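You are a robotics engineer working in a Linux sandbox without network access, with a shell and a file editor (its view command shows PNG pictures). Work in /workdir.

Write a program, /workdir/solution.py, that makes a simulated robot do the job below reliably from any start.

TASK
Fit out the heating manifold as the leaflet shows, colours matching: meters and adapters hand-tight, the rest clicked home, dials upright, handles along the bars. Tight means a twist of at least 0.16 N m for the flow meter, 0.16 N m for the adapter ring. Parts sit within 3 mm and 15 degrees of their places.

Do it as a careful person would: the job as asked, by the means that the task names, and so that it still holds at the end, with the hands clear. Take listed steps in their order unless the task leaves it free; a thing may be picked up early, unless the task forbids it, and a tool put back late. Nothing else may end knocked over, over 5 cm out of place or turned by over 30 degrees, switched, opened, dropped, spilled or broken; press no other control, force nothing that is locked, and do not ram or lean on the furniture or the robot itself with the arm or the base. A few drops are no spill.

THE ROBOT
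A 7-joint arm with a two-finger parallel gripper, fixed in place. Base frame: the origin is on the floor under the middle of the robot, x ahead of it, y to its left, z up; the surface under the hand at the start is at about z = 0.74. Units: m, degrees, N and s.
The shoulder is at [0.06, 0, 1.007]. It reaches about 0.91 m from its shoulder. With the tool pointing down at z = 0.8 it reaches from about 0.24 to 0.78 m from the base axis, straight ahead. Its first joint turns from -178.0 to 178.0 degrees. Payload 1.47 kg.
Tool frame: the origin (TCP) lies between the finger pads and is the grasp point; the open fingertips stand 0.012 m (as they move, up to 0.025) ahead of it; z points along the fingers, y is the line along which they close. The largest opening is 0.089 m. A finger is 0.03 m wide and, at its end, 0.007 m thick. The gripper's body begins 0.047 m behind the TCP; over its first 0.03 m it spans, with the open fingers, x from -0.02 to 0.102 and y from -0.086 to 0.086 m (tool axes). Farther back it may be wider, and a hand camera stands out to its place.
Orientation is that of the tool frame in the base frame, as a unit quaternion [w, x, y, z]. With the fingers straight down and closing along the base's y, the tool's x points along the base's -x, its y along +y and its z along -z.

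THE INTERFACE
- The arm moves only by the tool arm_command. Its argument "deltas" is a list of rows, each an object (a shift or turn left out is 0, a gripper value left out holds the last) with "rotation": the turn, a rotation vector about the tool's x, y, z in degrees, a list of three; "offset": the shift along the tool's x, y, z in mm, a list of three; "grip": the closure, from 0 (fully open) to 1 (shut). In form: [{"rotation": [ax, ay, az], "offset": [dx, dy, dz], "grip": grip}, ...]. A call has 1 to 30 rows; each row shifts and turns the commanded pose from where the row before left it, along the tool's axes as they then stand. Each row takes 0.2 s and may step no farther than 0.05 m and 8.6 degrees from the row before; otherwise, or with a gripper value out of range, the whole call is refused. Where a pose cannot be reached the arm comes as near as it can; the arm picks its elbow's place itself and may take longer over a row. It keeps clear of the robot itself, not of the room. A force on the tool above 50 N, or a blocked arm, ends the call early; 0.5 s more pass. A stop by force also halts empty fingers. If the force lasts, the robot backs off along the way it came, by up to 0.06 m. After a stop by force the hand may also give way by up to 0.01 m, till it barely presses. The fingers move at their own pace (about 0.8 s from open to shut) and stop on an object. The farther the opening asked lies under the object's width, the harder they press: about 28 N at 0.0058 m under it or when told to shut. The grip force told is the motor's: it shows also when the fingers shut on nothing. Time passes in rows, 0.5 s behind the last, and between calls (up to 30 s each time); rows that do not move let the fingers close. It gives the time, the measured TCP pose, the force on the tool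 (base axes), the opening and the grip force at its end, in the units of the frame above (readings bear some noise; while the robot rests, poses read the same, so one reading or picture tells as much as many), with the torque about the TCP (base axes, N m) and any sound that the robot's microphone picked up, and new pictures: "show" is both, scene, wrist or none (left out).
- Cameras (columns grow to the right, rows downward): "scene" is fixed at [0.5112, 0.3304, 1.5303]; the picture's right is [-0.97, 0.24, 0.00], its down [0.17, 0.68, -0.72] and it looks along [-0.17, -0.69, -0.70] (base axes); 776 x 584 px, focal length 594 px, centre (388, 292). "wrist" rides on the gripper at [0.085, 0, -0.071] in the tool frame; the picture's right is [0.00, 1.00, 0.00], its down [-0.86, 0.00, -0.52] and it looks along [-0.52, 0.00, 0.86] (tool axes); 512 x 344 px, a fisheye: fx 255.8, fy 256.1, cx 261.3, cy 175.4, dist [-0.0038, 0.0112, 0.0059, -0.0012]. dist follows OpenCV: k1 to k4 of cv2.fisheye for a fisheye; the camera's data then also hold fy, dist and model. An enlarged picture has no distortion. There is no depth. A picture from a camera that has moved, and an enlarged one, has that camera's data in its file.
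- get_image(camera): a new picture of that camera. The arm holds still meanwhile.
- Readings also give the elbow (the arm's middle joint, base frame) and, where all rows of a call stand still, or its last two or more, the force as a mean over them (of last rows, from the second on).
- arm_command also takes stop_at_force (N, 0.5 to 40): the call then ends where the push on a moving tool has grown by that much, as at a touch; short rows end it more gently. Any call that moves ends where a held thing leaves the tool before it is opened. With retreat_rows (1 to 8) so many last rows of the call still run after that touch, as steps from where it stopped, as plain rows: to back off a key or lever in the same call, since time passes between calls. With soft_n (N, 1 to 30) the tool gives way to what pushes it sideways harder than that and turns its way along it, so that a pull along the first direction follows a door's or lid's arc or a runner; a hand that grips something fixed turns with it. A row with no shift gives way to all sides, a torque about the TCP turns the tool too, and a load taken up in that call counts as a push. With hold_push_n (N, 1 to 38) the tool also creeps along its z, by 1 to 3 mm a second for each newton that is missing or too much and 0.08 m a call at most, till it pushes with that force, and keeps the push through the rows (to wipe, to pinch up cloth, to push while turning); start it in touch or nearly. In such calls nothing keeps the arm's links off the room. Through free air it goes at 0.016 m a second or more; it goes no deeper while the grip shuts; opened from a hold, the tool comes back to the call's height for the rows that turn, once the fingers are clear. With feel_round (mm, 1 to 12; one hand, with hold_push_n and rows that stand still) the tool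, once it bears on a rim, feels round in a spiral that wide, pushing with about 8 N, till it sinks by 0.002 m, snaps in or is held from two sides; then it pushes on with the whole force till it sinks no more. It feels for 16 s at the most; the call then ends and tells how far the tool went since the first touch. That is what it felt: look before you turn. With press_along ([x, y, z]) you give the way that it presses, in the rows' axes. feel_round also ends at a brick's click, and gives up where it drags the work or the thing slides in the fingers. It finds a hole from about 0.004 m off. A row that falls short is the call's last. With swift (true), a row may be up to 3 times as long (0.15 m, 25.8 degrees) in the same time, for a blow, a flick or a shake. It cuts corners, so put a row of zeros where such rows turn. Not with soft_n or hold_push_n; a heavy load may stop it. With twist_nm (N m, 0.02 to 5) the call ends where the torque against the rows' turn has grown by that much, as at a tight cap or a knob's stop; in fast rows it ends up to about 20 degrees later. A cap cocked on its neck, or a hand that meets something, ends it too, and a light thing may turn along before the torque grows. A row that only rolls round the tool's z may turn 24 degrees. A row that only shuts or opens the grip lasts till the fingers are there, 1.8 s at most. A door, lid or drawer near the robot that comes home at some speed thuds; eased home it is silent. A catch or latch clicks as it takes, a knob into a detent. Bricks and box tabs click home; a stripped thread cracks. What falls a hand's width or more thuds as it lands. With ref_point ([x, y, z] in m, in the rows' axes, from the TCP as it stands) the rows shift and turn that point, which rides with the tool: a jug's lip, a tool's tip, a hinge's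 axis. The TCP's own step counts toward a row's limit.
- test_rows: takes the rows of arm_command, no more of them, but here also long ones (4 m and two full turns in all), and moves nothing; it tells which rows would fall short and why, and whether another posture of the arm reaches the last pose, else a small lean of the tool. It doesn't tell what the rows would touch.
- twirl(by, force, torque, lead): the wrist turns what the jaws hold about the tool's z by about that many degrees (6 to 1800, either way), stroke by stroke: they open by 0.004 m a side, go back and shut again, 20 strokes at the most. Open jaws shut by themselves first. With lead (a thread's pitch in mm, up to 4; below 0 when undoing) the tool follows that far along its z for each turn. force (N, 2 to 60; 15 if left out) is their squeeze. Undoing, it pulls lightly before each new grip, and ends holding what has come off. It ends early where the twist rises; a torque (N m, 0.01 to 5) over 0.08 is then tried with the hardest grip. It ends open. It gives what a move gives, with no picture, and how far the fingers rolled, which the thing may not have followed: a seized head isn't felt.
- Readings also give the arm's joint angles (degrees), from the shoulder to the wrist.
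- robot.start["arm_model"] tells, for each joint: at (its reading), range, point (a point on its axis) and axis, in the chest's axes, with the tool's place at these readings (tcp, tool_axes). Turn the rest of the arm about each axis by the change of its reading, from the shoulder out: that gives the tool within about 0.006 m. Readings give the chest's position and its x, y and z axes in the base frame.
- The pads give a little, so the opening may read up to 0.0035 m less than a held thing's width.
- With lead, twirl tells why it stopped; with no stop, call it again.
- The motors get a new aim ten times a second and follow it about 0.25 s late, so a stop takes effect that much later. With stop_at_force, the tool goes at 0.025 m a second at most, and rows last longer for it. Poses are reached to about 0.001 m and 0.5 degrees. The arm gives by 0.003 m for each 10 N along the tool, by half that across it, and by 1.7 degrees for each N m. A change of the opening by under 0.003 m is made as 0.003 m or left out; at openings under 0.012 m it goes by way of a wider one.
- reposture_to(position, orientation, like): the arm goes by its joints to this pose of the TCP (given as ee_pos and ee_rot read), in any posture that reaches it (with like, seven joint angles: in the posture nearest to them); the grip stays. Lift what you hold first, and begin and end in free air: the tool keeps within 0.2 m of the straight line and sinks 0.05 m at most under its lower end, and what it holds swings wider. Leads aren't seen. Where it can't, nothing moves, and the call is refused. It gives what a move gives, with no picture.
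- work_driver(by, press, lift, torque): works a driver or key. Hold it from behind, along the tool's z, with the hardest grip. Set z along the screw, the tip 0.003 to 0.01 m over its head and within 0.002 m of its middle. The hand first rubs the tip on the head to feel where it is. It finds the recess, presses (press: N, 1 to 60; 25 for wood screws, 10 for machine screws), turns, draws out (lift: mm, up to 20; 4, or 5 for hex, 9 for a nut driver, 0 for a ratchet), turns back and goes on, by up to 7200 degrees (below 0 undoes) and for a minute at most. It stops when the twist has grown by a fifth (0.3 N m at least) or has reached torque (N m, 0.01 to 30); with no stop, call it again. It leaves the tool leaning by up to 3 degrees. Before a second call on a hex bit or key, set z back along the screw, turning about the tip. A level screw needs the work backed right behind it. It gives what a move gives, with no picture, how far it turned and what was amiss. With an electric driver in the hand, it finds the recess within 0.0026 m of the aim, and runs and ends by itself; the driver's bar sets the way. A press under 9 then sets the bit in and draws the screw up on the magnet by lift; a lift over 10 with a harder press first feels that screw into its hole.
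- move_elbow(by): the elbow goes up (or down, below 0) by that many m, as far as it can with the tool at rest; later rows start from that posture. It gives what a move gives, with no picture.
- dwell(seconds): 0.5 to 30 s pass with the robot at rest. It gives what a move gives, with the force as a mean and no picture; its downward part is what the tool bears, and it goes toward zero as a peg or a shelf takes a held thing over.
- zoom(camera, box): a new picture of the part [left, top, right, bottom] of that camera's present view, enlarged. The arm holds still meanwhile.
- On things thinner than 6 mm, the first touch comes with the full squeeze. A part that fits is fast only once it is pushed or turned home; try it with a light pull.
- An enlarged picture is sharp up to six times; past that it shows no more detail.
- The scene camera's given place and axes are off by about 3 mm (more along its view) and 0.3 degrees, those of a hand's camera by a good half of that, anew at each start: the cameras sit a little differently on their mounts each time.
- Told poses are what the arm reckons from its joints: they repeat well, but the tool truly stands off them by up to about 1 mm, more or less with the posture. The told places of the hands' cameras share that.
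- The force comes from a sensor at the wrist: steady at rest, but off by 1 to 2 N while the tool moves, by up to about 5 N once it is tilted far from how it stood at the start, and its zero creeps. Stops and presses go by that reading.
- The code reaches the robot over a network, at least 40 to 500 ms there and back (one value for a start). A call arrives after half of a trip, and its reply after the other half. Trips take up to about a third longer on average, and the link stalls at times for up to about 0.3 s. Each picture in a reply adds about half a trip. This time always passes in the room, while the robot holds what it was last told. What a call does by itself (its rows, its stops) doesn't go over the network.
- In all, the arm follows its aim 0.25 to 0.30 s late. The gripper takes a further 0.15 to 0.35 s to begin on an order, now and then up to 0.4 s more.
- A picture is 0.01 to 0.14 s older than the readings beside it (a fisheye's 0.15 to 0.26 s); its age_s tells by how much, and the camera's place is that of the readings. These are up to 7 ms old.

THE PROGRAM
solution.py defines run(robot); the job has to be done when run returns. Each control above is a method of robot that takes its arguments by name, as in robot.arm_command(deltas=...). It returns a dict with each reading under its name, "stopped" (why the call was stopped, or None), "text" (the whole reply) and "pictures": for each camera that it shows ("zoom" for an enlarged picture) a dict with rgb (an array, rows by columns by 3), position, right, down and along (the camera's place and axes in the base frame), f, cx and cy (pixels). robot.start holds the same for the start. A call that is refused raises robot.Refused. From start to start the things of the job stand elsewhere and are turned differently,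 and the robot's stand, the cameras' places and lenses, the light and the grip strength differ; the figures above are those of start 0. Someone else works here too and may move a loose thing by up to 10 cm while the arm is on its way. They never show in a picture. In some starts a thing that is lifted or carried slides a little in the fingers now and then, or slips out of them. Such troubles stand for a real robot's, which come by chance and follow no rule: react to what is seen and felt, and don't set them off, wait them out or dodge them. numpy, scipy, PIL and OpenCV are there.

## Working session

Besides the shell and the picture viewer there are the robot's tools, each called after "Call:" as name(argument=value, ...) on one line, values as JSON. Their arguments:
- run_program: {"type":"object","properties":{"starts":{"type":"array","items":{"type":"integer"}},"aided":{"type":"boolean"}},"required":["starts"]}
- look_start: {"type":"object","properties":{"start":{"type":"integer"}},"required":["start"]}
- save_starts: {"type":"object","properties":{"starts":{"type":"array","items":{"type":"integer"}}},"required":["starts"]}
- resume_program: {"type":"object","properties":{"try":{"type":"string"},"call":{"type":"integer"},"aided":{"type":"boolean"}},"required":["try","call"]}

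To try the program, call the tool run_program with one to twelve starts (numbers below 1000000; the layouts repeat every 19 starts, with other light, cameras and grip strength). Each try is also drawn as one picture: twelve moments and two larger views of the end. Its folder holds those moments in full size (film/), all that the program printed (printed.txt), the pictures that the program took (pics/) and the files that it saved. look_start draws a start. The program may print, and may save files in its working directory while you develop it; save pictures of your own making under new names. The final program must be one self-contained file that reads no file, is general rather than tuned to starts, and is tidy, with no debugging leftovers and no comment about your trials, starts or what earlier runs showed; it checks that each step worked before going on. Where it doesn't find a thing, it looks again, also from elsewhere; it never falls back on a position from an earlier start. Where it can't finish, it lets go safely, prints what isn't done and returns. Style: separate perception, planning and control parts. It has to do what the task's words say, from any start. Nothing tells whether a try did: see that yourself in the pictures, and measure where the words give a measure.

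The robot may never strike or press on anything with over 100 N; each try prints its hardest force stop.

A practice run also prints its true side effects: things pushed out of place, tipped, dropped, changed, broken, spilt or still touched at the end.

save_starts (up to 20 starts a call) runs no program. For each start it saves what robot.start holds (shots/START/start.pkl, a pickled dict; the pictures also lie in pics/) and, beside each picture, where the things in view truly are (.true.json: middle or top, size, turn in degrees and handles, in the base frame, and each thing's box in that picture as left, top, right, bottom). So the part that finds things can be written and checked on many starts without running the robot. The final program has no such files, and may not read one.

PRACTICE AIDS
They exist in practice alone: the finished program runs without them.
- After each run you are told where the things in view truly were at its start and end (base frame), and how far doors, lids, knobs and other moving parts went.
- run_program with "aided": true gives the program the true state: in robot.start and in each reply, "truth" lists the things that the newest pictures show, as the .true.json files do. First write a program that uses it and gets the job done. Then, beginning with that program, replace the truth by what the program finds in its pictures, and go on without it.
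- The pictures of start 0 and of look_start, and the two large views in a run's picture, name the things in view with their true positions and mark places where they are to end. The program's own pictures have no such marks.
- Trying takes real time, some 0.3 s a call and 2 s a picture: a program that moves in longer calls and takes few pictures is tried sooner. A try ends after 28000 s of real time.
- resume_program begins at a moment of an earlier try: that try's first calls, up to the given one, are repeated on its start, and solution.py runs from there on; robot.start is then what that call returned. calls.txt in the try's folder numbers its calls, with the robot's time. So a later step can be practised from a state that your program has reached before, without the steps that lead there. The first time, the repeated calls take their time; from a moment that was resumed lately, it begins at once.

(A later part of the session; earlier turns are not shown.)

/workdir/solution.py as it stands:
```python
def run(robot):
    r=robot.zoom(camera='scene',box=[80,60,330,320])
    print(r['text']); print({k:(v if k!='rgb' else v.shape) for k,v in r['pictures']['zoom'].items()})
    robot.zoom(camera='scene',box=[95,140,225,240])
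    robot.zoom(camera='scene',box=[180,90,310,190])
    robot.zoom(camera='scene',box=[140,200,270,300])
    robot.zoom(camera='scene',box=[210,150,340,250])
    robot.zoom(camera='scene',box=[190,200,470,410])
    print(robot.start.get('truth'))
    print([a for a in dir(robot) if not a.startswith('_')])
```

View /workdir/view/m.png

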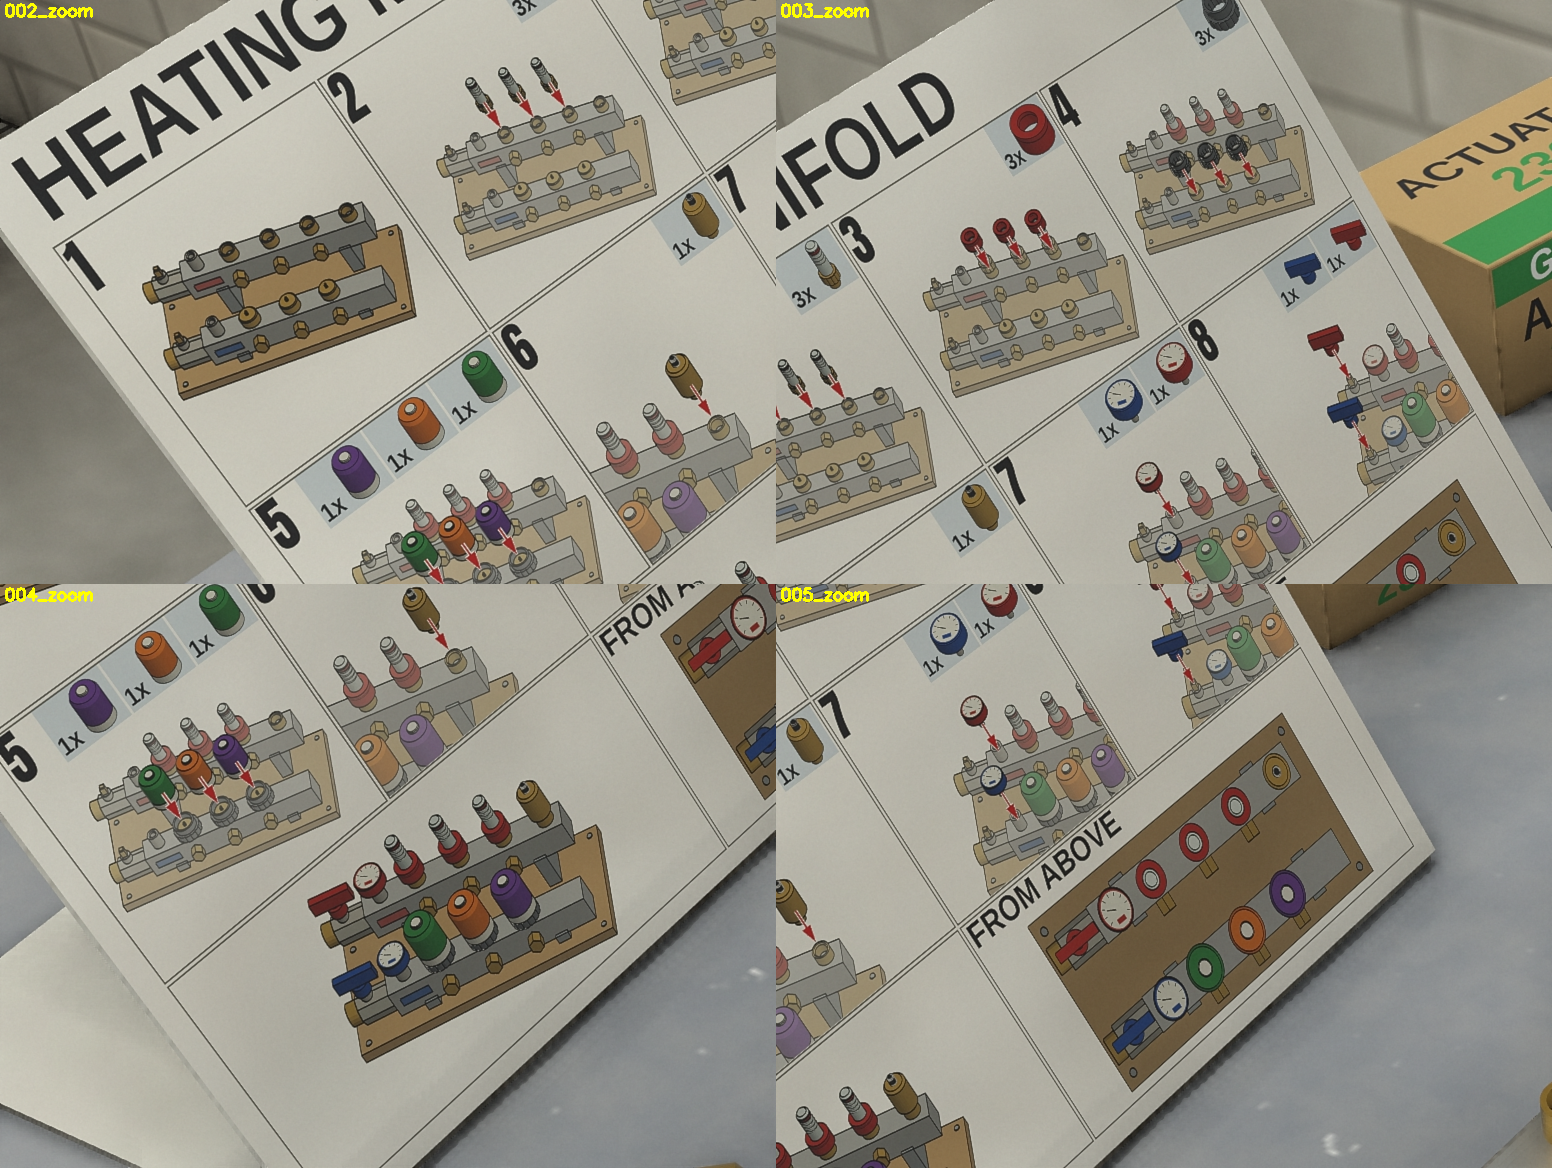

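View /workdir/runs/002_start0/pics/006_zoom.png

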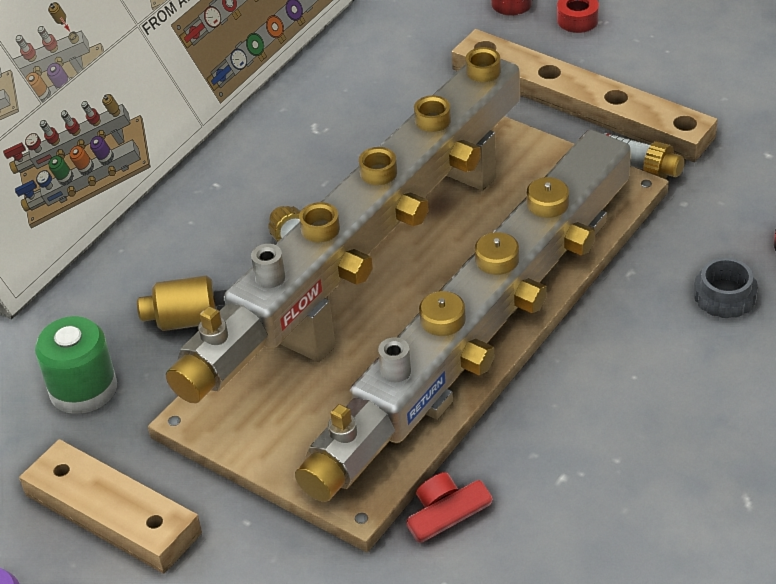

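View /workdir/view/m2.png

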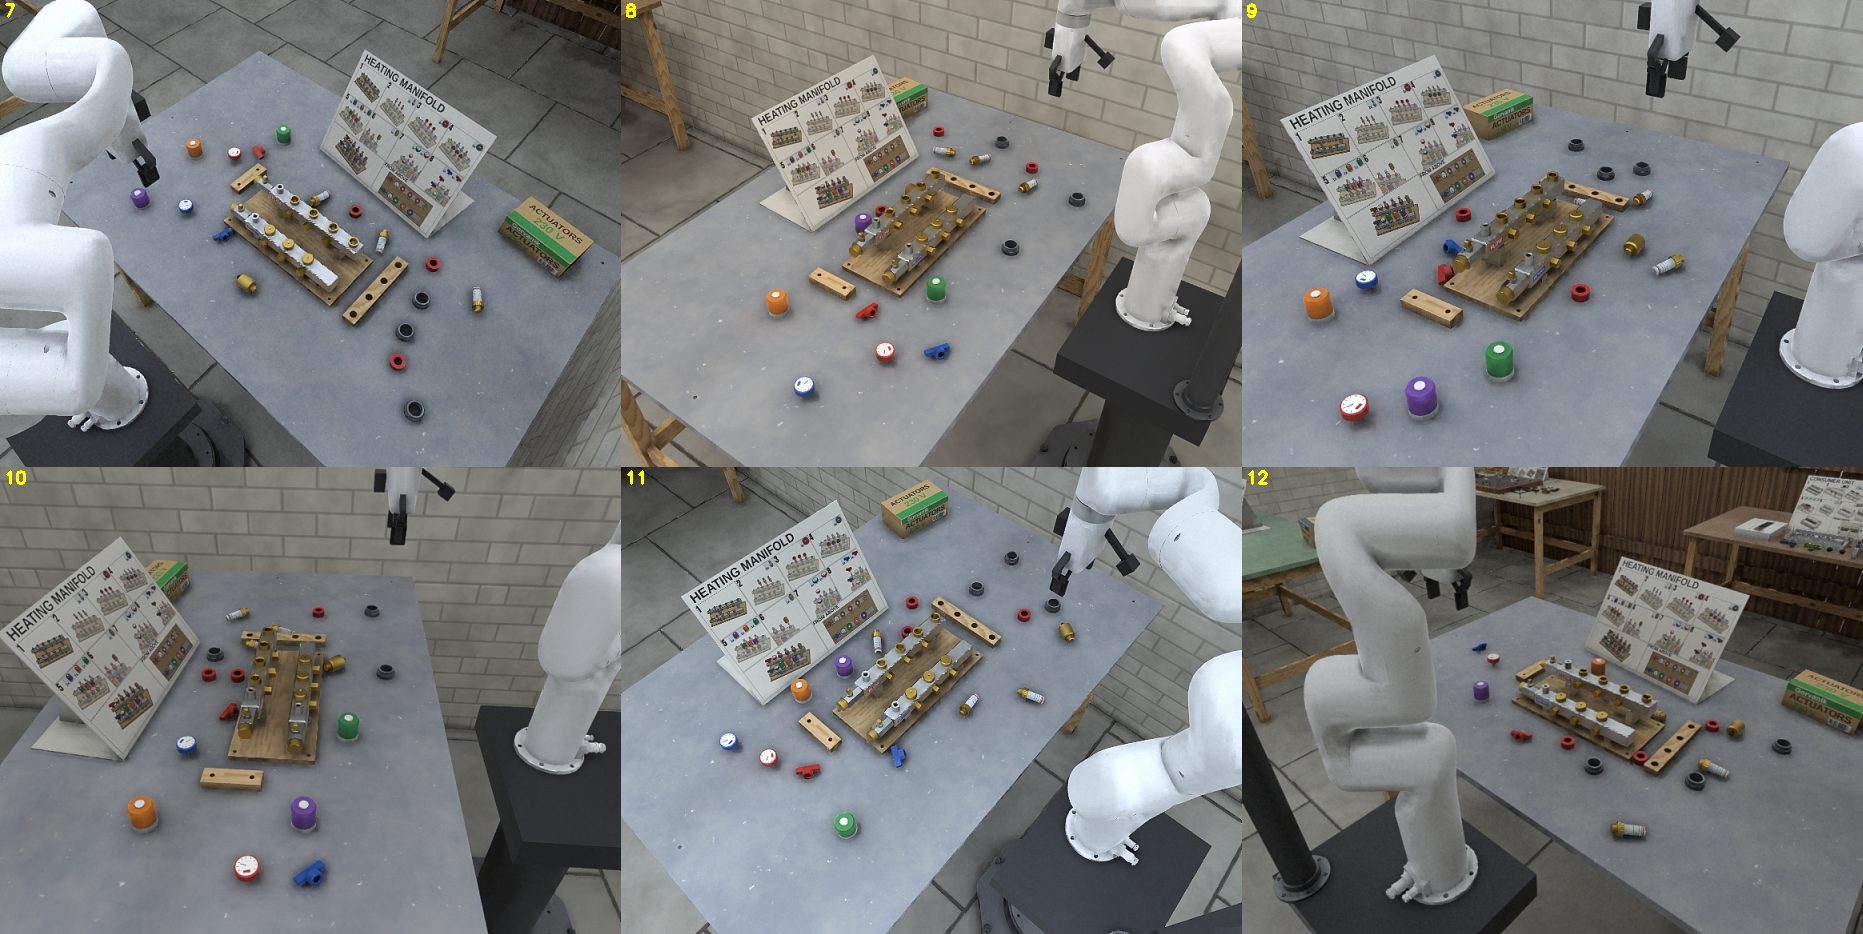

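View /workdir/view/m3.png

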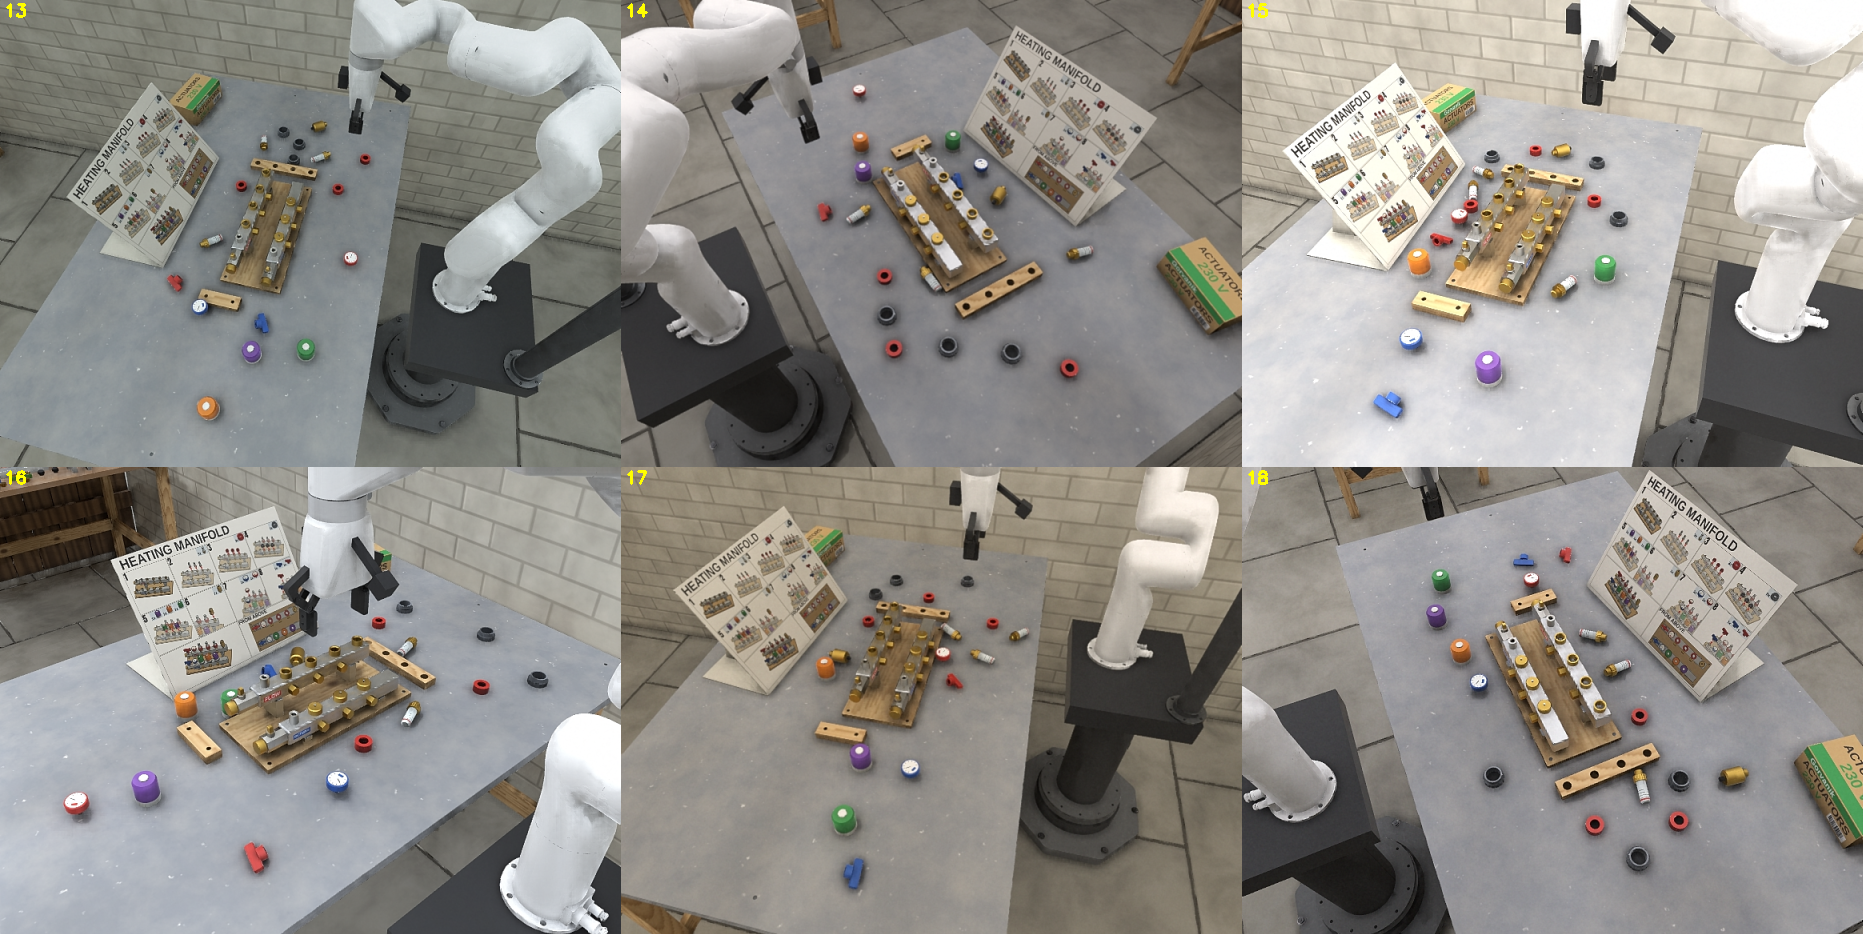

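```bash
cd /workdir; python3 - <<'E'
import json,pickle,collections,numpy as np
T=collections.defaultdict(list)
for s in range(19):
    th={}
    for c in ('scene','wrist'):
        j=json.load(open(f'shots/{s}/pics/000_{c}.true.json'))
        for t in j['things']: th[(t['name'],tuple(t['centre']))]=t
        ex=[k for k in j if k not in('things','time_s')]
        if ex: print(ex)
    d=pickle.load(open(f'shots/{s}/start.pkl','rb'))
    print(s,len(th),d['ee_pos'],d['ee_rot'],d['joint angles'],d['chest position'],np.round(d['scene']['position'],2),d['scene']['f'],d['wrist']['f'])
    for t in th.values(): T[t['name']].append((t['tilt'],t['centre'][2],round(np.hypot(t['centre'][0]-0.06,t['centre'][1]),2)))
for k,v in T.items():
    print(k,len(v),sorted(collections.Counter([(a,b) for a,b,c in v]).items()), min(c for a,b,c in v), max(c for a,b,c in v))
E
```

```text
Traceback (most recent call last):
  File "<stdin>", line 11, in <module>
KeyError: 'scene'
```

```bash
cd /workdir; python3 - <<'E'
import json,pickle,collections,numpy as np
T=collections.defaultdict(list)
for s in range(19):
    th={}
    for c in ('scene','wrist'):
        j=json.load(open(f'shots/{s}/pics/000_{c}.true.json'))
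        for t in j['things']: th[(t['name'],tuple(t['centre']))]=t
        ex=[k for k in j if k not in('things','time_s')]
        if ex: print(ex)
    d=pickle.load(open(f'shots/{s}/start.pkl','rb'))
    P=d['pictures']
    print(s,len(th),d['ee_pos'],d['ee_rot'],d['joint angles'],d['chest position'],np.round(P['scene']['position'],2),P['scene']['f'],P['wrist']['f'])
    for t in th.values(): T[t['name']].append((t['tilt'],t['centre'][2],round(np.hypot(t['centre'][0]-0.06,t['centre'][1]),2)))
for k,v in T.items():
    print(k,len(v),sorted(collections.Counter([(a,b) for a,b,c in v]).items()), min(c for a,b,c in v), max(c for a,b,c in v))
E
```

```text
0 16 [0.1602, -0.504, 1.0947] [0.0, -0.001, 1.0, 0.0] [-77.5, 7.5, -1.4, 86.9, 0.2, 85.6, 101.0] [0.0001, 0.0001, 1.0071] [0.51 0.33 1.53] 594.5 255.8
1 16 [0.396, -0.0243, 1.0828] [0.0, 0.0, 1.0, 0.0] [-83.2, -54.0, 46.9, 120.7, 36.9, 100.1, 136.4] [-0.0001, -0.0, 1.0069] [0.27 0.57 1.72] 555.5 255.8
2 16 [0.3616, 0.1501, 1.1124] [0.0, 0.001, 1.0, 0.0] [67.5, -31.8, -28.8, 117.8, -14.7, 90.6, -137.7] [-0.0001, -0.0002, 1.0069] [0.41 0.76 1.5 ] 643.7 255.8
3 16 [0.4376, -0.2646, 1.0616] [-0.001, -0.001, 1.0, 0.0] [-37.6, -3.5, 2.5, 105.3, 0.1, 78.3, 144.8] [0.0001, -0.0, 1.0071] [0.08 1.11 2.23] 802.3 255.8
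4 16 [0.4133, -0.2838, 1.0675] [0.0, 0.001, 1.0, 0.0] [-35.2, -5.2, -3.4, 106.1, -0.3, 79.0, 141.6] [0.0001, -0.0002, 1.0071] [0.03 0.86 1.74] 802.3 255.8
5 16 [0.3922, -0.1619, 1.067] [0.0, 0.0, 1.0, 0.0] [-34.5, -21.4, 7.0, 121.6, 2.6, 79.7, 151.6] [-0.0, 0.0001, 1.0069] [0.29 0.67 1.64] 530.5 255.8
6 16 [0.3553, 0.0746, 1.1061] [0.0, 0.0, 1.0, -0.001] [64.0, -41.8, -31.4, 122.9, -20.4, 94.2, -142.1] [-0.0003, -0.0001, 1.007] [0.39 0.94 1.7 ] 802.3 255.8
7 16 [0.3385, 0.1293, 1.1314] [-0.001, 0.001, 1.0, -0.001] [66.3, -36.8, -26.3, 117.9, -15.5, 95.8, -136.8] [-0.0001, -0.0002, 1.0071] [ 0.12 -0.48  1.74] 587.0 255.8
8 16 [0.4376, -0.3061, 1.0305] [0.001, 0.0, 1.0, 0.0] [-35.2, 1.3, -3.9, 104.9, 0.1, 73.7, 140.9] [-0.0, -0.0001, 1.0069] [-0.1   1.03  1.75] 802.3 255.8
9 16 [0.4191, -0.1624, 1.0732] [0.0, 0.0, 1.0, 0.0] [-40.7, -17.0, 13.9, 116.4, 4.1, 80.2, 151.9] [0.0001, -0.0001, 1.0072] [0.08 0.79 1.43] 748.7 255.8
10 16 [0.364, -0.3463, 1.0366] [-0.001, 0.0, 1.0, 0.001] [-47.2, -3.5, -1.5, 109.4, -0.1, 74.2, 131.3] [-0.0, -0.0, 1.007] [0.48 0.71 1.42] 615.9 255.8
11 16 [0.381, -0.2632, 1.0608] [0.0, 0.0, 1.0, 0.0] [-36.2, -12.6, -2.7, 114.8, -0.6, 77.7, 141.2] [0.0001, -0.0, 1.0069] [0.12 0.46 1.75] 618.0 255.8
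12 16 [0.4063, 0.3469, 1.0466] [0.0, 0.0, 1.0, 0.0] [43.5, 2.0, 1.6, 101.5, -0.1, 76.5, -134.9] [-0.0, -0.0, 1.0069] [-0.2  -0.47  1.44] 584.3 255.8
13 16 [0.3964, -0.2508, 1.0512] [0.0, -0.001, 1.0, 0.0] [-39.1, -11.6, 2.2, 115.5, 0.5, 76.1, 142.8] [0.0, 0.0001, 1.0069] [0.33 0.54 1.72] 510.1 255.8
14 16 [0.3771, 0.152, 1.0333] [0.0, 0.0, 1.0, 0.0] [62.6, -29.4, -29.8, 129.6, -14.5, 76.9, -140.5] [0.0002, 0.0001, 1.0069] [ 0.24 -0.59  1.68] 588.6 255.8
15 16 [0.4238, -0.045, 1.1319] [0.0, 0.0, 1.0, 0.0] [-88.2, -43.9, 49.5, 107.5, 32.6, 102.3, 139.7] [0.0, 0.0002, 1.0071] [0.25 0.74 1.49] 647.4 255.8
16 16 [0.4418, 0.0819, 1.0634] [0.0, 0.0, 1.0, 0.0] [87.2, -38.2, -54.9, 116.8, -30.4, 87.9, -139.8] [0.0001, -0.0001, 1.007] [-0.13  0.58  1.49] 740.2 255.8
17 16 [0.4324, 0.0937, 1.0582] [0.001, 0.001, 1.0, -0.001] [87.7, -39.1, -53.7, 118.7, -30.7, 87.4, -137.2] [0.0001, -0.0001, 1.0068] [0.32 1.01 1.54] 575.3 255.8
18 16 [0.4572, 0.2672, 1.1043] [0.001, -0.002, 1.0, 0.0] [33.5, 0.4, 0.4, 93.9, 0.0, 85.6, -146.2] [0.0001, 0.0, 1.007] [ 0.34 -0.56  1.67] 649.6 255.8
flow meter 56 [((79, 0.757), 1), ((80, 0.756), 1), ((96, 0.752), 54)] 0.25 0.85
locking collar 56 [((0, 0.748), 56)] 0.33 0.84
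adapter ring 57 [((0, 0.749), 57)] 0.33 0.87
green actuator 19 [((0, 0.765), 19)] 0.32 0.82
orange actuator 19 [((0, 0.765), 19)] 0.33 0.82
purple actuator 19 [((0, 0.765), 19)] 0.45 0.79
air vent 19 [((90, 0.756), 18), ((96, 0.758), 1)] 0.36 0.83
red thermometer 19 [((0, 0.756), 19)] 0.29 0.75
red valve handle 19 [((108, 0.749), 19)] 0.34 0.84
blue thermometer 18 [((0, 0.756), 18)] 0.36 0.82
blue valve handle 3 [((108, 0.749), 3)] 0.68 0.82
```

```bash
cd /workdir; python3 - <<'E'
import json,pickle,collections,numpy as np
for s in range(19):
    d=pickle.load(open(f'shots/{s}/start.pkl','rb'))
    th={}
    for c in ('scene','wrist'):
        j=json.load(open(f'shots/{s}/pics/000_{c}.true.json'))
        for t in j['things']: th[(t['name'],tuple(t['centre']))]=t
    p=d['arm_model']['point'][0]
    r=sorted([(round(np.hypot(t['centre'][0]-p[0],t['centre'][1]-p[1]),2),t['name']) for t in th.values()])
    print(s,p,r[0],r[-4:])
E
```

```text
0 [0.06, 0.0, 0.0] (np.float64(0.4), 'orange actuator') [(np.float64(0.71), 'green actuator'), (np.float64(0.73), 'locking collar'), (np.float64(0.78), 'flow meter'), (np.float64(0.78), 'locking collar')]
1 [0.06, 0.0, 0.0] (np.float64(0.33), 'adapter ring') [(np.float64(0.74), 'adapter ring'), (np.float64(0.76), 'locking collar'), (np.float64(0.77), 'air vent'), (np.float64(0.84), 'locking collar')]
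2 [0.06, 0.0, 0.0] (np.float64(0.36), 'locking collar') [(np.float64(0.69), 'red valve handle'), (np.float64(0.7), 'adapter ring'), (np.float64(0.73), 'locking collar'), (np.float64(0.75), 'adapter ring')]
3 [0.06, 0.0, 0.0] (np.float64(0.38), 'air vent') [(np.float64(0.74), 'adapter ring'), (np.float64(0.79), 'purple actuator'), (np.float64(0.8), 'flow meter'), (np.float64(0.81), 'blue thermometer')]
4 [0.06, 0.0, 0.0] (np.float64(0.33), 'orange actuator') [(np.float64(0.72), 'blue thermometer'), (np.float64(0.76), 'flow meter'), (np.float64(0.78), 'purple actuator'), (np.float64(0.8), 'flow meter')]
5 [0.06, 0.0, 0.0] (np.float64(0.34), 'adapter ring') [(np.float64(0.72), 'locking collar'), (np.float64(0.74), 'flow meter'), (np.float64(0.74), 'red valve handle'), (np.float64(0.82), 'green actuator')]
6 [0.06, 0.0, 0.0] (np.float64(0.4), 'blue thermometer') [(np.float64(0.71), 'adapter ring'), (np.float64(0.77), 'locking collar'), (np.float64(0.85), 'flow meter'), (np.float64(0.87), 'adapter ring')]
7 [0.06, 0.0, 0.0] (np.float64(0.36), 'air vent') [(np.float64(0.74), 'red valve handle'), (np.float64(0.77), 'locking collar'), (np.float64(0.82), 'flow meter'), (np.float64(0.82), 'green actuator')]
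8 [0.06, 0.0, 0.0] (np.float64(0.33), 'adapter ring') [(np.float64(0.72), 'blue thermometer'), (np.float64(0.73), 'flow meter'), (np.float64(0.78), 'orange actuator'), (np.float64(0.83), 'locking collar')]
9 [0.06, 0.0, 0.0] (np.float64(0.31), 'flow meter') [(np.float64(0.73), 'locking collar'), (np.float64(0.77), 'blue thermometer'), (np.float64(0.82), 'orange actuator'), (np.float64(0.83), 'adapter ring')]
10 [0.06, 0.0, 0.0] (np.float64(0.38), 'adapter ring') [(np.float64(0.73), 'locking collar'), (np.float64(0.76), 'adapter ring'), (np.float64(0.76), 'orange actuator'), (np.float64(0.83), 'flow meter')]
11 [0.06, 0.0, 0.0] (np.float64(0.34), 'flow meter') [(np.float64(0.73), 'orange actuator'), (np.float64(0.74), 'locking collar'), (np.float64(0.8), 'adapter ring'), (np.float64(0.82), 'blue thermometer')]
12 [0.06, 0.0, 0.0] (np.float64(0.35), 'flow meter') [(np.float64(0.74), 'air vent'), (np.float64(0.74), 'orange actuator'), (np.float64(0.8), 'adapter ring'), (np.float64(0.82), 'blue valve handle')]
13 [0.06, 0.0, 0.0] (np.float64(0.29), 'red thermometer') [(np.float64(0.71), 'air vent'), (np.float64(0.74), 'red valve handle'), (np.float64(0.76), 'adapter ring'), (np.float64(0.76), 'flow meter')]
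14 [0.06, 0.0, 0.0] (np.float64(0.34), 'red valve handle') [(np.float64(0.72), 'green actuator'), (np.float64(0.74), 'locking collar'), (np.float64(0.75), 'red thermometer'), (np.float64(0.82), 'flow meter')]
15 [0.06, 0.0, 0.0] (np.float64(0.32), 'green actuator') [(np.float64(0.72), 'flow meter'), (np.float64(0.74), 'locking collar'), (np.float64(0.76), 'flow meter'), (np.float64(0.8), 'adapter ring')]
16 [0.06, 0.0, 0.0] (np.float64(0.36), 'blue thermometer') [(np.float64(0.72), 'orange actuator'), (np.float64(0.74), 'red thermometer'), (np.float64(0.78), 'locking collar'), (np.float64(0.85), 'adapter ring')]
17 [0.06, 0.0, 0.0] (np.float64(0.25), 'flow meter') [(np.float64(0.71), 'air vent'), (np.float64(0.72), 'purple actuator'), (np.float64(0.74), 'orange actuator'), (np.float64(0.81), 'green actuator')]
18 [0.06, 0.0, 0.0] (np.float64(0.37), 'adapter ring') [(np.float64(0.72), 'locking collar'), (np.float64(0.73), 'adapter ring'), (np.float64(0.83), 'air vent'), (np.float64(0.84), 'red valve handle')]
```

```bash
cd /workdir; cat > dev/lib0.py <<'E'
import time, pickle, os
import numpy as np
from scipy.spatial.transform import Rotation as Rot
np.set_printoptions(precision=4, suppress=True, linewidth=200)
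def q2R(q): return Rot.from_quat([q[1],q[2],q[3],q[0]]).as_matrix()
def R2q(R):
    q=Rot.from_matrix(R).as_quat(); return [float(q[3]),float(q[0]),float(q[1]),float(q[2])]
def unit(v): v=np.asarray(v,float); return v/np.linalg.norm(v)
def down(yaw,tilt=0.0):
    """tool x heading yaw; tilt>0 swings fingers toward +x"""
    c,s=np.cos(np.radians(yaw)),np.sin(np.radians(yaw))
    R=np.array([[c,s,0],[s,-c,0],[0,0,-1.0]])
    return R@Rot.from_euler('y',tilt,degrees=True).as_matrix()
CAM=np.array([0.085,0,-0.071]); CAMDIR=unit([-0.5165,0,0.8563])
class A:
    def __init__(s,robot):
        s.robot=robot; s.r=robot.start; s.log=[]; s.pics=[]
    def took(s,r):
        if 'ee_pos' in r: s.r=r
        for k,p in r.get('pictures',{}).items():
            s.pics.append(dict(p,kind=k,ee_pos=s.r['ee_pos'],ee_rot=s.r['ee_rot'],q=s.r['joint angles'],truth=r.get('truth'),width=s.r['width']))
        return r
    @property
    def p(s): return np.array(s.r['ee_pos'])
    @property
    def R(s): return q2R(s.r['ee_rot'])
    def rows(s,p,R,step=0.04,turn=8.0,grip=None):
        p0,R0=s.p,s.R
        rv=Rot.from_matrix(R0.T@R).as_rotvec()
        n=int(max(1,np.ceil(np.linalg.norm(p-p0)/step),np.ceil(np.degrees(np.linalg.norm(rv))/turn)))
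        out=[];Rc=R0
        for i in range(n):
            row={'offset':[float(x) for x in Rc.T@(p-p0)/n*1000],'rotation':[float(x) for x in np.degrees(rv)/n]}
            if grip is not None: row['grip']=grip
            out.append(row); Rc=Rc@Rot.from_rotvec(rv/n).as_matrix()
        return out
    def go(s,p,R=None,step=0.04,turn=8.0,grip=None,**kw):
        p=np.array(p,float); R=s.R if R is None else R
        rows=s.rows(p,R,step,turn,grip)
        while rows:
            r=s.took(s.robot.arm_command(deltas=rows[:30],**kw)); rows=rows[30:]
            if r['stopped']: break
        return r
    def cmd(s,rows,**kw): return s.took(s.robot.arm_command(deltas=rows,**kw))
    def grip(s,w): return s.cmd([{'grip':float(np.clip(1-w/0.089,0,1))}])
    def repo(s,p,R,like=None):
        kw={} if like is None else {'like':[float(x) for x in like]}
        return s.took(s.robot.reposture_to(position=[float(x) for x in p],orientation=R2q(R),**kw))
    def img(s,c='wrist'): return s.took(s.robot.get_image(camera=c))
    def zoom(s,c,box): return s.took(s.robot.zoom(camera=c,box=[int(b) for b in box]))
    def zoom_at(s,c,P,z):
        if c=='scene':
            k=s.robot.start['pictures']['scene'] if 'scene' in s.robot.start.get('pictures',{}) else s.img('scene')['pictures']['scene']
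            d=np.array(P)-k['position']; u=k['cx']+k['f']*(d@k['right'])/(d@k['along']); v=k['cy']+k['f']*(d@k['down'])/(d@k['along']); W,H=776,584
        else:
            d=s.R.T@(np.array(P)-s.p)-CAM; x=d[1]; y=d@np.array([-0.8563,0,-0.5165]); zz=d@CAMDIR
            r=np.hypot(x,y)+1e-9; th=np.arctan2(r,zz); u=261.3+255.8*th*x/r; v=175.4+256.1*th*y/r; W,H=512,344
        u=np.clip(u,W/z/2,W-W/z/2); v=np.clip(v,H/z/2,H-H/z/2)
        return s.zoom(c,[u-W/z/2,v-H/z/2,u+W/z/2,v+H/z/2])
    def say(s,tag=''):
        r=s.r; print(tag,'t',r['time'],'p',r['ee_pos'],'F',r['wrist_force'],'M',r['moment'],'w',r['width'],r['finger_force'],'q',r['joint angles'],'stop',r['stopped'])
    def save(s): pickle.dump(s.pics,open('pics.pkl','wb'))
E
cat > dev/e1.py <<'E'
def run(robot):
    a=A(robot); t0=time.time()
    C=np.array([0.415,-0.43,0.80])
    def view(yaw,tilt,dist,C=C,z=()):
        R=down(yaw,tilt); p=C-R@CAMDIR*dist-R@CAM
        r=a.go(p,R); a.say(f'view {yaw} {tilt} err {(a.p-p)*1000} real {time.time()-t0:.1f}')
        r=a.img()
        for P,k in z: a.zoom_at('wrist',P,k)
        return r
    a.go(a.p,down(200)); a.go(a.p,down(270)); a.say(); print(a.r['text'])
    u=unit([np.cos(np.radians(42)),np.sin(np.radians(42)),0])
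    r=view(-48,31,0.30,z=[(C,2)])
    print(r['text']); print(r['truth']); print({k:v for k,v in a.pics[-1].items() if k not in('rgb','truth')})
    for k in (-0.12,0,0.12):
        view(-48,31,0.22,C+k*u,z=[(C+k*u,2)])
    view(-48,70,0.3,z=[(C,2)])
    view(42,0,0.3,z=[(C,2)])
    view(-48,0,0.3,z=[(C,2)])
    view(-138,0,0.3,z=[(C,2)])
    print(a.pics[-1]['truth'])
    a.go([0.3,-0.35,1.05],down(-104)); a.zoom_at('scene',a.p+[0,0,0.08],3)
    a.go([0.3,-0.35,1.05],down(-14)); a.zoom_at('scene',a.p+[0,0,0.08],3)
    a.grip(0.026); print(a.r['text'])
    a.go([0.3,-0.35,1.05],down(-104)); a.zoom_at('scene',a.p+[0,0,0.08],3); a.img()
    a.save(); print('real',time.time()-t0)
E
cat dev/lib0.py dev/e1.py > solution.py
```

```text
(no output)
```

Call:
run_program(starts=[0], aided=true)

```text
start 0: the program ran to its end; ended at 43 s after 34 calls; force stops 0; side effects: none; picture: runs/003_start0/film.png
truly, at the start (base frame, m): flow meter middle [0.196, -0.77, 0.752], turned 109.0 degrees; locking collar middle [0.281, -0.748, 0.748], turned 11.0 degrees; adapter ring middle [0.216, -0.391, 0.749], turned 58.0 degrees; green actuator middle [0.636, -0.408, 0.765], turned -110.0 degrees; flow meter middle [0.486, -0.498, 0.757], turned -14.0 degrees; locking collar middle [0.235, -0.713, 0.748], turned 142.0 degrees; adapter ring middle [0.091, -0.542, 0.749], turned -93.0 degrees; orange actuator middle [0.463, -0.036, 0.765], turned 33.0 degrees; flow meter middle [0.236, -0.529, 0.752], turned 43.0 degrees; locking collar middle [0.152, -0.425, 0.748], turned -159.0 degrees; adapter ring middle [0.048, -0.686, 0.749], turned 25.0 degrees; purple actuator middle [0.688, -0.229, 0.765], turned -58.0 degrees; air vent middle [0.567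, -0.453, 0.756], turned -2.0 degrees; red thermometer middle [0.591, -0.081, 0.756], turned -60.0 degrees; red valve handle middle [0.432, -0.259, 0.749], turned -159.0 degrees; blue thermometer middle [0.738, -0.163, 0.756], turned -171.0 degrees
truly, at the end (base frame, m): flow meter middle [0.196, -0.77, 0.752], turned 109.0 degrees; locking collar middle [0.281, -0.748, 0.748], turned 11.0 degrees; adapter ring middle [0.216, -0.391, 0.749], turned 58.0 degrees; green actuator middle [0.636, -0.408, 0.765], turned -110.0 degrees; flow meter middle [0.486, -0.498, 0.757], turned -14.0 degrees; locking collar middle [0.235, -0.713, 0.748], turned 142.0 degrees; adapter ring middle [0.091, -0.542, 0.749], turned -93.0 degrees; orange actuator middle [0.463, -0.036, 0.765], turned 33.0 degrees; flow meter middle [0.236, -0.529, 0.752], turned 43.0 degrees; locking collar middle [0.152, -0.425, 0.748], turned -159.0 degrees; adapter ring middle [0.048, -0.686, 0.749], turned 25.0 degrees; purple actuator middle [0.688, -0.229, 0.765], turned -58.0 degrees; air vent middle [0.567, -0.453, 0.756], turned -2.0 degrees; red thermometer middle [0.591, -0.081, 0.756], turned -60.0 degrees; red valve handle middle [0.432, -0.259, 0.749], turned -159.0 degrees; blue thermometer middle [0.738, -0.163, 0.756], turned -171.0 degrees
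 'centre': [0.216, -0.391, 0.749], 'size': [0.041, 0.041, 0.019], 'yaw': 58.0, 'tilt': 0, 'foot_top_z': [0.74, 0.759]}, {'name': 'green actuator', 'centre': [0.636, -0.408, 0.765], 'size': [0.042, 0.042, 0.05], 'yaw': -110.0, 'tilt': 0, 'foot_top_z': [0.74, 0.79]}, {'name': 'flow meter', 'centre': [0.486, -0.498, 0.757], 'size': [0.026, 0.026, 0.065], 'yaw': -14.0, 'tilt': 79, 'foot_top_z': [0.735, 0.779]}, {'name': 'locking collar', 'centre': [0.235, -0.713, 0.748], 'size': [0.032, 0.032, 0.016], 'yaw': 142.0, 'tilt': 0, 'foot_top_z': [0.74, 0.756]}, {'name': 'adapter ring', 'centre': [0.091, -0.542, 0.749], 'size': [0.041, 0.041, 0.019], 'yaw': -93.0, 'tilt': 0, 'foot_top_z': [0.74, 0.759]}, {'name': 'orange actuator', 'centre': [0.463, -0.036, 0.765], 'size': [0.042, 0.042, 0.05], 'yaw': 33.0, 'tilt': 0, 'foot_top_z': [0.74, 0.79]}, {'name': 'flow meter', 'centre': [0.236, -0.529, 0.752], 'size': [0.026, 0.026, 0.065], 'yaw': 43.0, 'tilt': 96, 'foot_top_z': [0.731, 0.773]}, {'name': 'locking collar', 'centre': [0.152, -0.425, 0.748], 'size': [0.032, 0.032, 0.016], 'yaw': -159.0, 'tilt': 0, 'foot_top_z': [0.74, 0.756]}, {'name': 'adapter ring', 'centre': [0.048, -0.686, 0.749], 'size': [0.041, 0.041, 0.019], 'yaw': 25.0, 'tilt': 0, 'foot_top_z': [0.74, 0.759]}, {'name': 'purple actuator', 'centre': [0.688, -0.229, 0.765], 'size': [0.042, 0.042, 0.05], 'yaw': -58.0, 'tilt': 0, 'foot_top_z': [0.74, 0.79]}, {'name': 'air vent', 'centre': [0.567, -0.453, 0.756], 'size': [0.032, 0.032, 0.058], 'yaw': -2.0, 'tilt': 90, 'foot_top_z': [0.74, 0.772]}, {'name': 'red thermometer', 'centre': [0.591, -0.081, 0.756], 'size': [0.038, 0.038, 0.032], 'yaw': -60.0, 'tilt': 0, 'foot_top_z': [0.74, 0.772]}, {'name': 'red valve handle', 'centre': [0.432, -0.259, 0.749], 'size': [0.052, 0.02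, 0.028], 'yaw': -159.0, 'tilt': 108, 'foot_top_z': [0.735, 0.763]}, {'name': 'blue thermometer', 'centre': [0.738, -0.163, 0.756], 'size': [0.038, 0.038, 0.032], 'yaw': -171.0, 'tilt': 0, 'foot_top_z': [0.74, 0.772]}]
time: 39.1
ee_pos: [0.2992, -0.3507, 1.0501]
ee_rot: [-0.001, 0.992, -0.123, -0.001]
wrist_force: [0.1, 0.3, 0.0]
mean force: [0.11, 0.28, 0.04]
moment: [-0.05, 0.02, 0.0]
width: 0.0263
finger_force: 0.0
joint angles: [77.0, 14.7, -138.1, 114.3, 10.0, 77.1, -50.3]
elbow: [0.102, 0.028, 1.3]
joints allow a turn about the tool's z of: [270.0, -130.0]
chest position: [0.0001, 0.0001, 1.0071]
chest axes: [[1.0, 0.0, 0.0], [0.0, 1.0, 0.0], [0.0, 0.0, 1.0]]
real 35.42674779891968
```

```bash
cd /workdir; d=$(ls -d runs/* | tail -1); ls $d $d/pics; cat $d/printed.txt
```

```text
runs/003_start0:
calls.txt
film
film.png
pics
pics.pkl
printed.txt
solution.py

runs/003_start0/pics:
000_scene.json
000_scene.png
000_wrist.json
000_wrist.png
005_wrist.json
005_wrist.png
006_zoom.json
006_zoom.png
008_wrist.json
008_wrist.png
009_zoom.json
009_zoom.png
011_wrist.json
011_wrist.png
012_zoom.json
012_zoom.png
015_wrist.json
015_wrist.png
016_zoom.json
016_zoom.png
018_wrist.json
018_wrist.png
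019_zoom.json
019_zoom.png
022_wrist.json
022_wrist.png
023_zoom.json
023_zoom.png
025_wrist.json
025_wrist.png
026_zoom.json
026_zoom.png
029_wrist.json
029_wrist.png
030_zoom.json
030_zoom.png
032_zoom.json
032_zoom.png
035_zoom.json
035_zoom.png
039_zoom.json
039_zoom.png
040_wrist.json
040_wrist.png
 t 3.8 p [0.1603, -0.504, 1.0946] F [0.1, 0.3, 0.2] M [-0.04, 0.01, 0.0] w 0.0889 0.1 q [-79.0, 7.5, 0.2, 86.9, -0.1, 85.6, 11.4] stop None
time: 3.8
ee_pos: [0.1603, -0.504, 1.0946]
ee_rot: [0.0, -0.706, 0.708, 0.0]
wrist_force: [0.1, 0.3, 0.2]
moment: [-0.04, 0.01, 0.0]
width: 0.0889
finger_force: 0.1
joint angles: [-79.0, 7.5, 0.2, 86.9, -0.1, 85.6, 11.4]
elbow: [0.0781, -0.089, 1.2909]
joints allow a turn about the tool's z of: [160.0, -190.0]
chest position: [0.0001, 0.0001, 1.0071]
chest axes: [[1.0, 0.0, 0.0], [0.0, 1.0, 0.0], [0.0, 0.0, 1.0]]
view -48 31 err [-0.6574  0.7091 -0.0625] real 3.5 t 6.1 p [0.3904, -0.4027, 0.9953] F [-0.2, -0.4, -0.2] M [0.05, -0.04, 0.03] w 0.0889 0.0 q [-65.4, -9.4, 14.5, 134.7, 8.9, 23.7, -9.9] stop None
taken
[{'name': 'flow meter', 'centre': [0.196, -0.77, 0.752], 'size': [0.026, 0.026, 0.065], 'yaw': 109.0, 'tilt': 96, 'foot_top_z': [0.731, 0.773]}, {'name': 'locking collar', 'centre': [0.281, -0.748, 0.748], 'size': [0.032, 0.032, 0.016], 'yaw': 11.0, 'tilt': 0, 'foot_top_z': [0.74, 0.756]}, {'name': 'adapter ring', 'centre': [0.216, -0.391, 0.749], 'size': [0.041, 0.041, 0.019], 'yaw': 58.0, 'tilt': 0, 'foot_top_z': [0.74, 0.759]}, {'name': 'green actuator', 'centre': [0.636, -0.408, 0.765], 'size': [0.042, 0.042, 0.05], 'yaw': -110.0, 'tilt': 0, 'foot_top_z': [0.74, 0.79]}, {'name': 'flow meter', 'centre': [0.486, -0.498, 0.757], 'size': [0.026, 0.026, 0.065], 'yaw': -14.0, 'tilt': 79, 'foot_top_z': [0.735, 0.779]}, {'name': 'locking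 collar', 'centre': [0.235, -0.713, 0.748], 'size': [0.032, 0.032, 0.016], 'yaw': 142.0, 'tilt': 0, 'foot_top_z': [0.74, 0.756]}, {'name': 'adapter ring', 'centre': [0.091, -0.542, 0.749], 'size': [0.041, 0.041, 0.019], 'yaw': -93.0, 'tilt': 0, 'foot_top_z': [0.74, 0.759]}, {'name': 'orange actuator', 'centre': [0.463, -0.036, 0.765], 'size': [0.042, 0.042, 0.05], 'yaw': 33.0, 'tilt': 0, 'foot_top_z': [0.74, 0.79]}, {'name': 'flow meter', 'centre': [0.236, -0.529, 0.752], 'size': [0.026, 0.026, 0.065], 'yaw': 43.0, 'tilt': 96, 'foot_top_z': [0.731, 0.773]}, {'name': 'locking collar', 'centre': [0.152, -0.425, 0.748], 'size': [0.032, 0.032, 0.016], 'yaw': -159.0, 'tilt': 0, 'foot_top_z': [0.74, 0.756]}, {'name': 'adapter ring', 'centre': [0.048, -0.686, 0.749], 'size': [0.041, 0.041, 0.019], 'yaw': 25.0, 'tilt': 0, 'foot_top_z': [0.74, 0.759]}, {'name': 'purple actuator', 'centre': [0.688, -0.229, 0.765], 'size': [0.042, 0.042, 0.05], 'yaw': -58.0, 'tilt': 0, 'foot_top_z': [0.74, 0.79]}, {'name': 'air vent', 'centre': [0.567, -0.453, 0.756], 'size': [0.032, 0.032, 0.058], 'yaw': -2.0, 'tilt': 90, 'foot_top_z': [0.74, 0.772]}, {'name': 'red thermometer', 'centre': [0.591, -0.081, 0.756], 'size': [0.038, 0.038, 0.032], 'yaw': -60.0, 'tilt': 0, 'foot_top_z': [0.74, 0.772]}, {'name': 'red valve handle', 'centre': [0.432, -0.259, 0.749], 'size': [0.052, 0.02, 0.028], 'yaw': -159.0, 'tilt': 108, 'foot_top_z': [0.735, 0.763]}, {'name': 'blue thermometer', 'centre': [0.738, -0.163, 0.756], 'size': [0.038, 0.038, 0.032], 'yaw': -171.0, 'tilt': 0, 'foot_top_z': [0.74, 0.772]}]
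{'position': array([ 0.4148, -0.43  ,  1.0995]), 'right': array([-0.7418, -0.6705,  0.0026]), 'down': array([-0.6705,  0.7419,  0.0025]), 'along': array([-0.0037,  0.    , -1.    ]), 'f': 447.6, 'cx': 258.8, 'cy': 258.8, 'age_s': 0.228, 'kind': 'zoom', 'ee_pos': [0.3904, -0.4027, 0.9953], 'ee_rot': [0.11, 0.881, -0.39, 0.244], 'q': [-65.4, -9.4, 14.5, 134.7, 8.9, 23.7, -9.9], 'width': 0.0889}
view -48 31 err [ 0.0109  0.0037 -0.2626] real 6.0 t 8.4 p [0.3018, -0.4836, 0.9151] F [0.5, -0.6, 0.3] M [0.1, 0.07, 0.01] w 0.0889 0.0 q [-67.1, 3.2, 4.1, 133.9, 30.6, 14.8, -42.6] stop None
view -48 31 err [ 0.1335 -0.392   0.3374] real 8.2 t 10.5 p [0.3911, -0.4037, 0.9157] F [-0.3, -0.6, 0.0] M [0.07, -0.03, 0.06] w 0.0889 0.0 q [-58.6, -0.5, 8.4, 140.3, 6.1, 9.4, -7.6] stop None
view -48 31 err [ 0.0562 -0.1876  0.4374] real 10.4 t 12.7 p [0.4802, -0.3232, 0.9158] F [0.1, -0.6, 0.5] M [0.09, 0.04, 0.01] w 0.0889 0.1 q [-52.5, 1.2, 13.8, 137.2, -25.0, 12.0, 32.3] stop None
view -48 70 err [-0.2265  0.0686 -0.6071] real 13.7 t 16.9 p [0.3139, -0.3179, 0.9287] F [0.7, -1.7, -0.1] M [0.09, 0.01, 0.1] w 0.0889 0.1 q [-9.7, -38.1, -54.0, 165.0, -174.9, 28.6, 144.6] stop None
view 42 0 err [-0.5817 -0.4045 -0.3872] real 18.5 t 23.1 p [0.4664, -0.3836, 0.9855] F [0.3, 0.9, 0.0] M [-0.13, 0.04, 0.0] w 0.0889 0.0 q [79.7, -45.8, -96.8, 90.0, -45.5, 84.9, -57.1] stop None
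view -48 0 err [0.9955 1.4817 0.2128] real 21.7 t 26.9 p [0.4628, -0.4805, 0.9861] F [0.2, 0.6, 0.1] M [-0.07, 0.02, 0.01] w 0.0889 0.1 q [95.0, -45.9, -118.8, 67.9, -39.3, 86.7, 17.2] stop None
view -138 0 err [-1.4183 -0.9955  0.2128] real 24.9 t 30.8 p [0.3616, -0.4778, 0.9861] F [0.6, 0.3, 0.5] M [-0.04, 0.08, -0.01] w 0.0889 0.0 q [80.0, -26.2, -126.9, 90.4, -21.6, 74.2, 94.6] stop None
[{'name': 'flow meter', 'centre': [0.196, -0.77, 0.752], 'size': [0.026, 0.026, 0.065], 'yaw': 109.0, 'tilt': 96, 'foot_top_z': [0.731, 0.773]}, {'name': 'locking collar', 'centre': [0.281, -0.748, 0.748], 'size': [0.032, 0.032, 0.016], 'yaw': 11.0, 'tilt': 0, 'foot_top_z': [0.74, 0.756]}, {'name': 'adapter ring', 'centre': [0.216, -0.391, 0.749], 'size': [0.041, 0.041, 0.019], 'yaw': 58.0, 'tilt': 0, 'foot_top_z': [0.74, 0.759]}, {'name': 'green actuator', 'centre': [0.636, -0.408, 0.765], 'size': [0.042, 0.042, 0.05], 'yaw': -110.0, 'tilt': 0, 'foot_top_z': [0.74, 0.79]}, {'name': 'flow meter', 'centre': [0.486, -0.498, 0.757], 'size': [0.026, 0.026, 0.065], 'yaw': -14.0, 'tilt': 79, 'foot_top_z': [0.735, 0.779]}, {'name': 'locking collar', 'centre': [0.235, -0.713, 0.748], 'size': [0.032, 0.032, 0.016], 'yaw': 142.0, 'tilt': 0, 'foot_top_z': [0.74, 0.756]}, {'name': 'adapter ring', 'centre': [0.091, -0.542, 0.749], 'size': [0.041, 0.041, 0.019], 'yaw': -93.0, 'tilt': 0, 'foot_top_z': [0.74, 0.759]}, {'name': 'orange actuator', 'centre': [0.463, -0.036, 0.765], 'size': [0.042, 0.042, 0.05], 'yaw': 33.0, 'tilt': 0, 'foot_top_z': [0.74, 0.79]}, {'name': 'flow meter', 'centre': [0.236, -0.529, 0.752], 'size': [0.026, 0.026, 0.065], 'yaw': 43.0, 'tilt': 96, 'foot_top_z': [0.731, 0.773]}, {'name': 'locking collar', 'centre': [0.152, -0.425, 0.748], 'size': [0.032, 0.032, 0.016], 'yaw':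 -159.0, 'tilt': 0, 'foot_top_z': [0.74, 0.756]}, {'name': 'adapter ring', 'centre': [0.048, -0.686, 0.749], 'size': [0.041, 0.041, 0.019], 'yaw': 25.0, 'tilt': 0, 'foot_top_z': [0.74, 0.759]}, {'name': 'purple actuator', 'centre': [0.688, -0.229, 0.765], 'size': [0.042, 0.042, 0.05], 'yaw': -58.0, 'tilt': 0, 'foot_top_z': [0.74, 0.79]}, {'name': 'air vent', 'centre': [0.567, -0.453, 0.756], 'size': [0.032, 0.032, 0.058], 'yaw': -2.0, 'tilt': 90, 'foot_top_z': [0.74, 0.772]}, {'name': 'red thermometer', 'centre': [0.591, -0.081, 0.756], 'size': [0.038, 0.038, 0.032], 'yaw': -60.0, 'tilt': 0, 'foot_top_z': [0.74, 0.772]}, {'name': 'red valve handle', 'centre': [0.432, -0.259, 0.749], 'size': [0.052, 0.02, 0.028], 'yaw': -159.0, 'tilt': 108, 'foot_top_z': [0.735, 0.763]}, {'name': 'blue thermometer', 'centre': [0.738, -0.163, 0.756], 'size': [0.038, 0.038, 0.032], 'yaw': -171.0, 'tilt': 0, 'foot_top_z': [0.74, 0.772]}]
time: 39.1
ee_pos: [0.2992, -0.3507, 1.0501]
ee_rot: [-0.001, 0.992, -0.123, -0.001]
wrist_force: [0.1, 0.3, 0.0]
mean force: [0.11, 0.28, 0.04]
moment: [-0.05, 0.02, 0.0]
width: 0.0263
finger_force: 0.0
joint angles: [77.0, 14.7, -138.1, 114.3, 10.0, 77.1, -50.3]
elbow: [0.102, 0.028, 1.3]
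joints allow a turn about the tool's z of: [270.0, -130.0]
chest position: [0.0001, 0.0001, 1.0071]
chest axes: [[1.0, 0.0, 0.0], [0.0, 1.0, 0.0], [0.0, 0.0, 1.0]]
real 35.42674779891968
```

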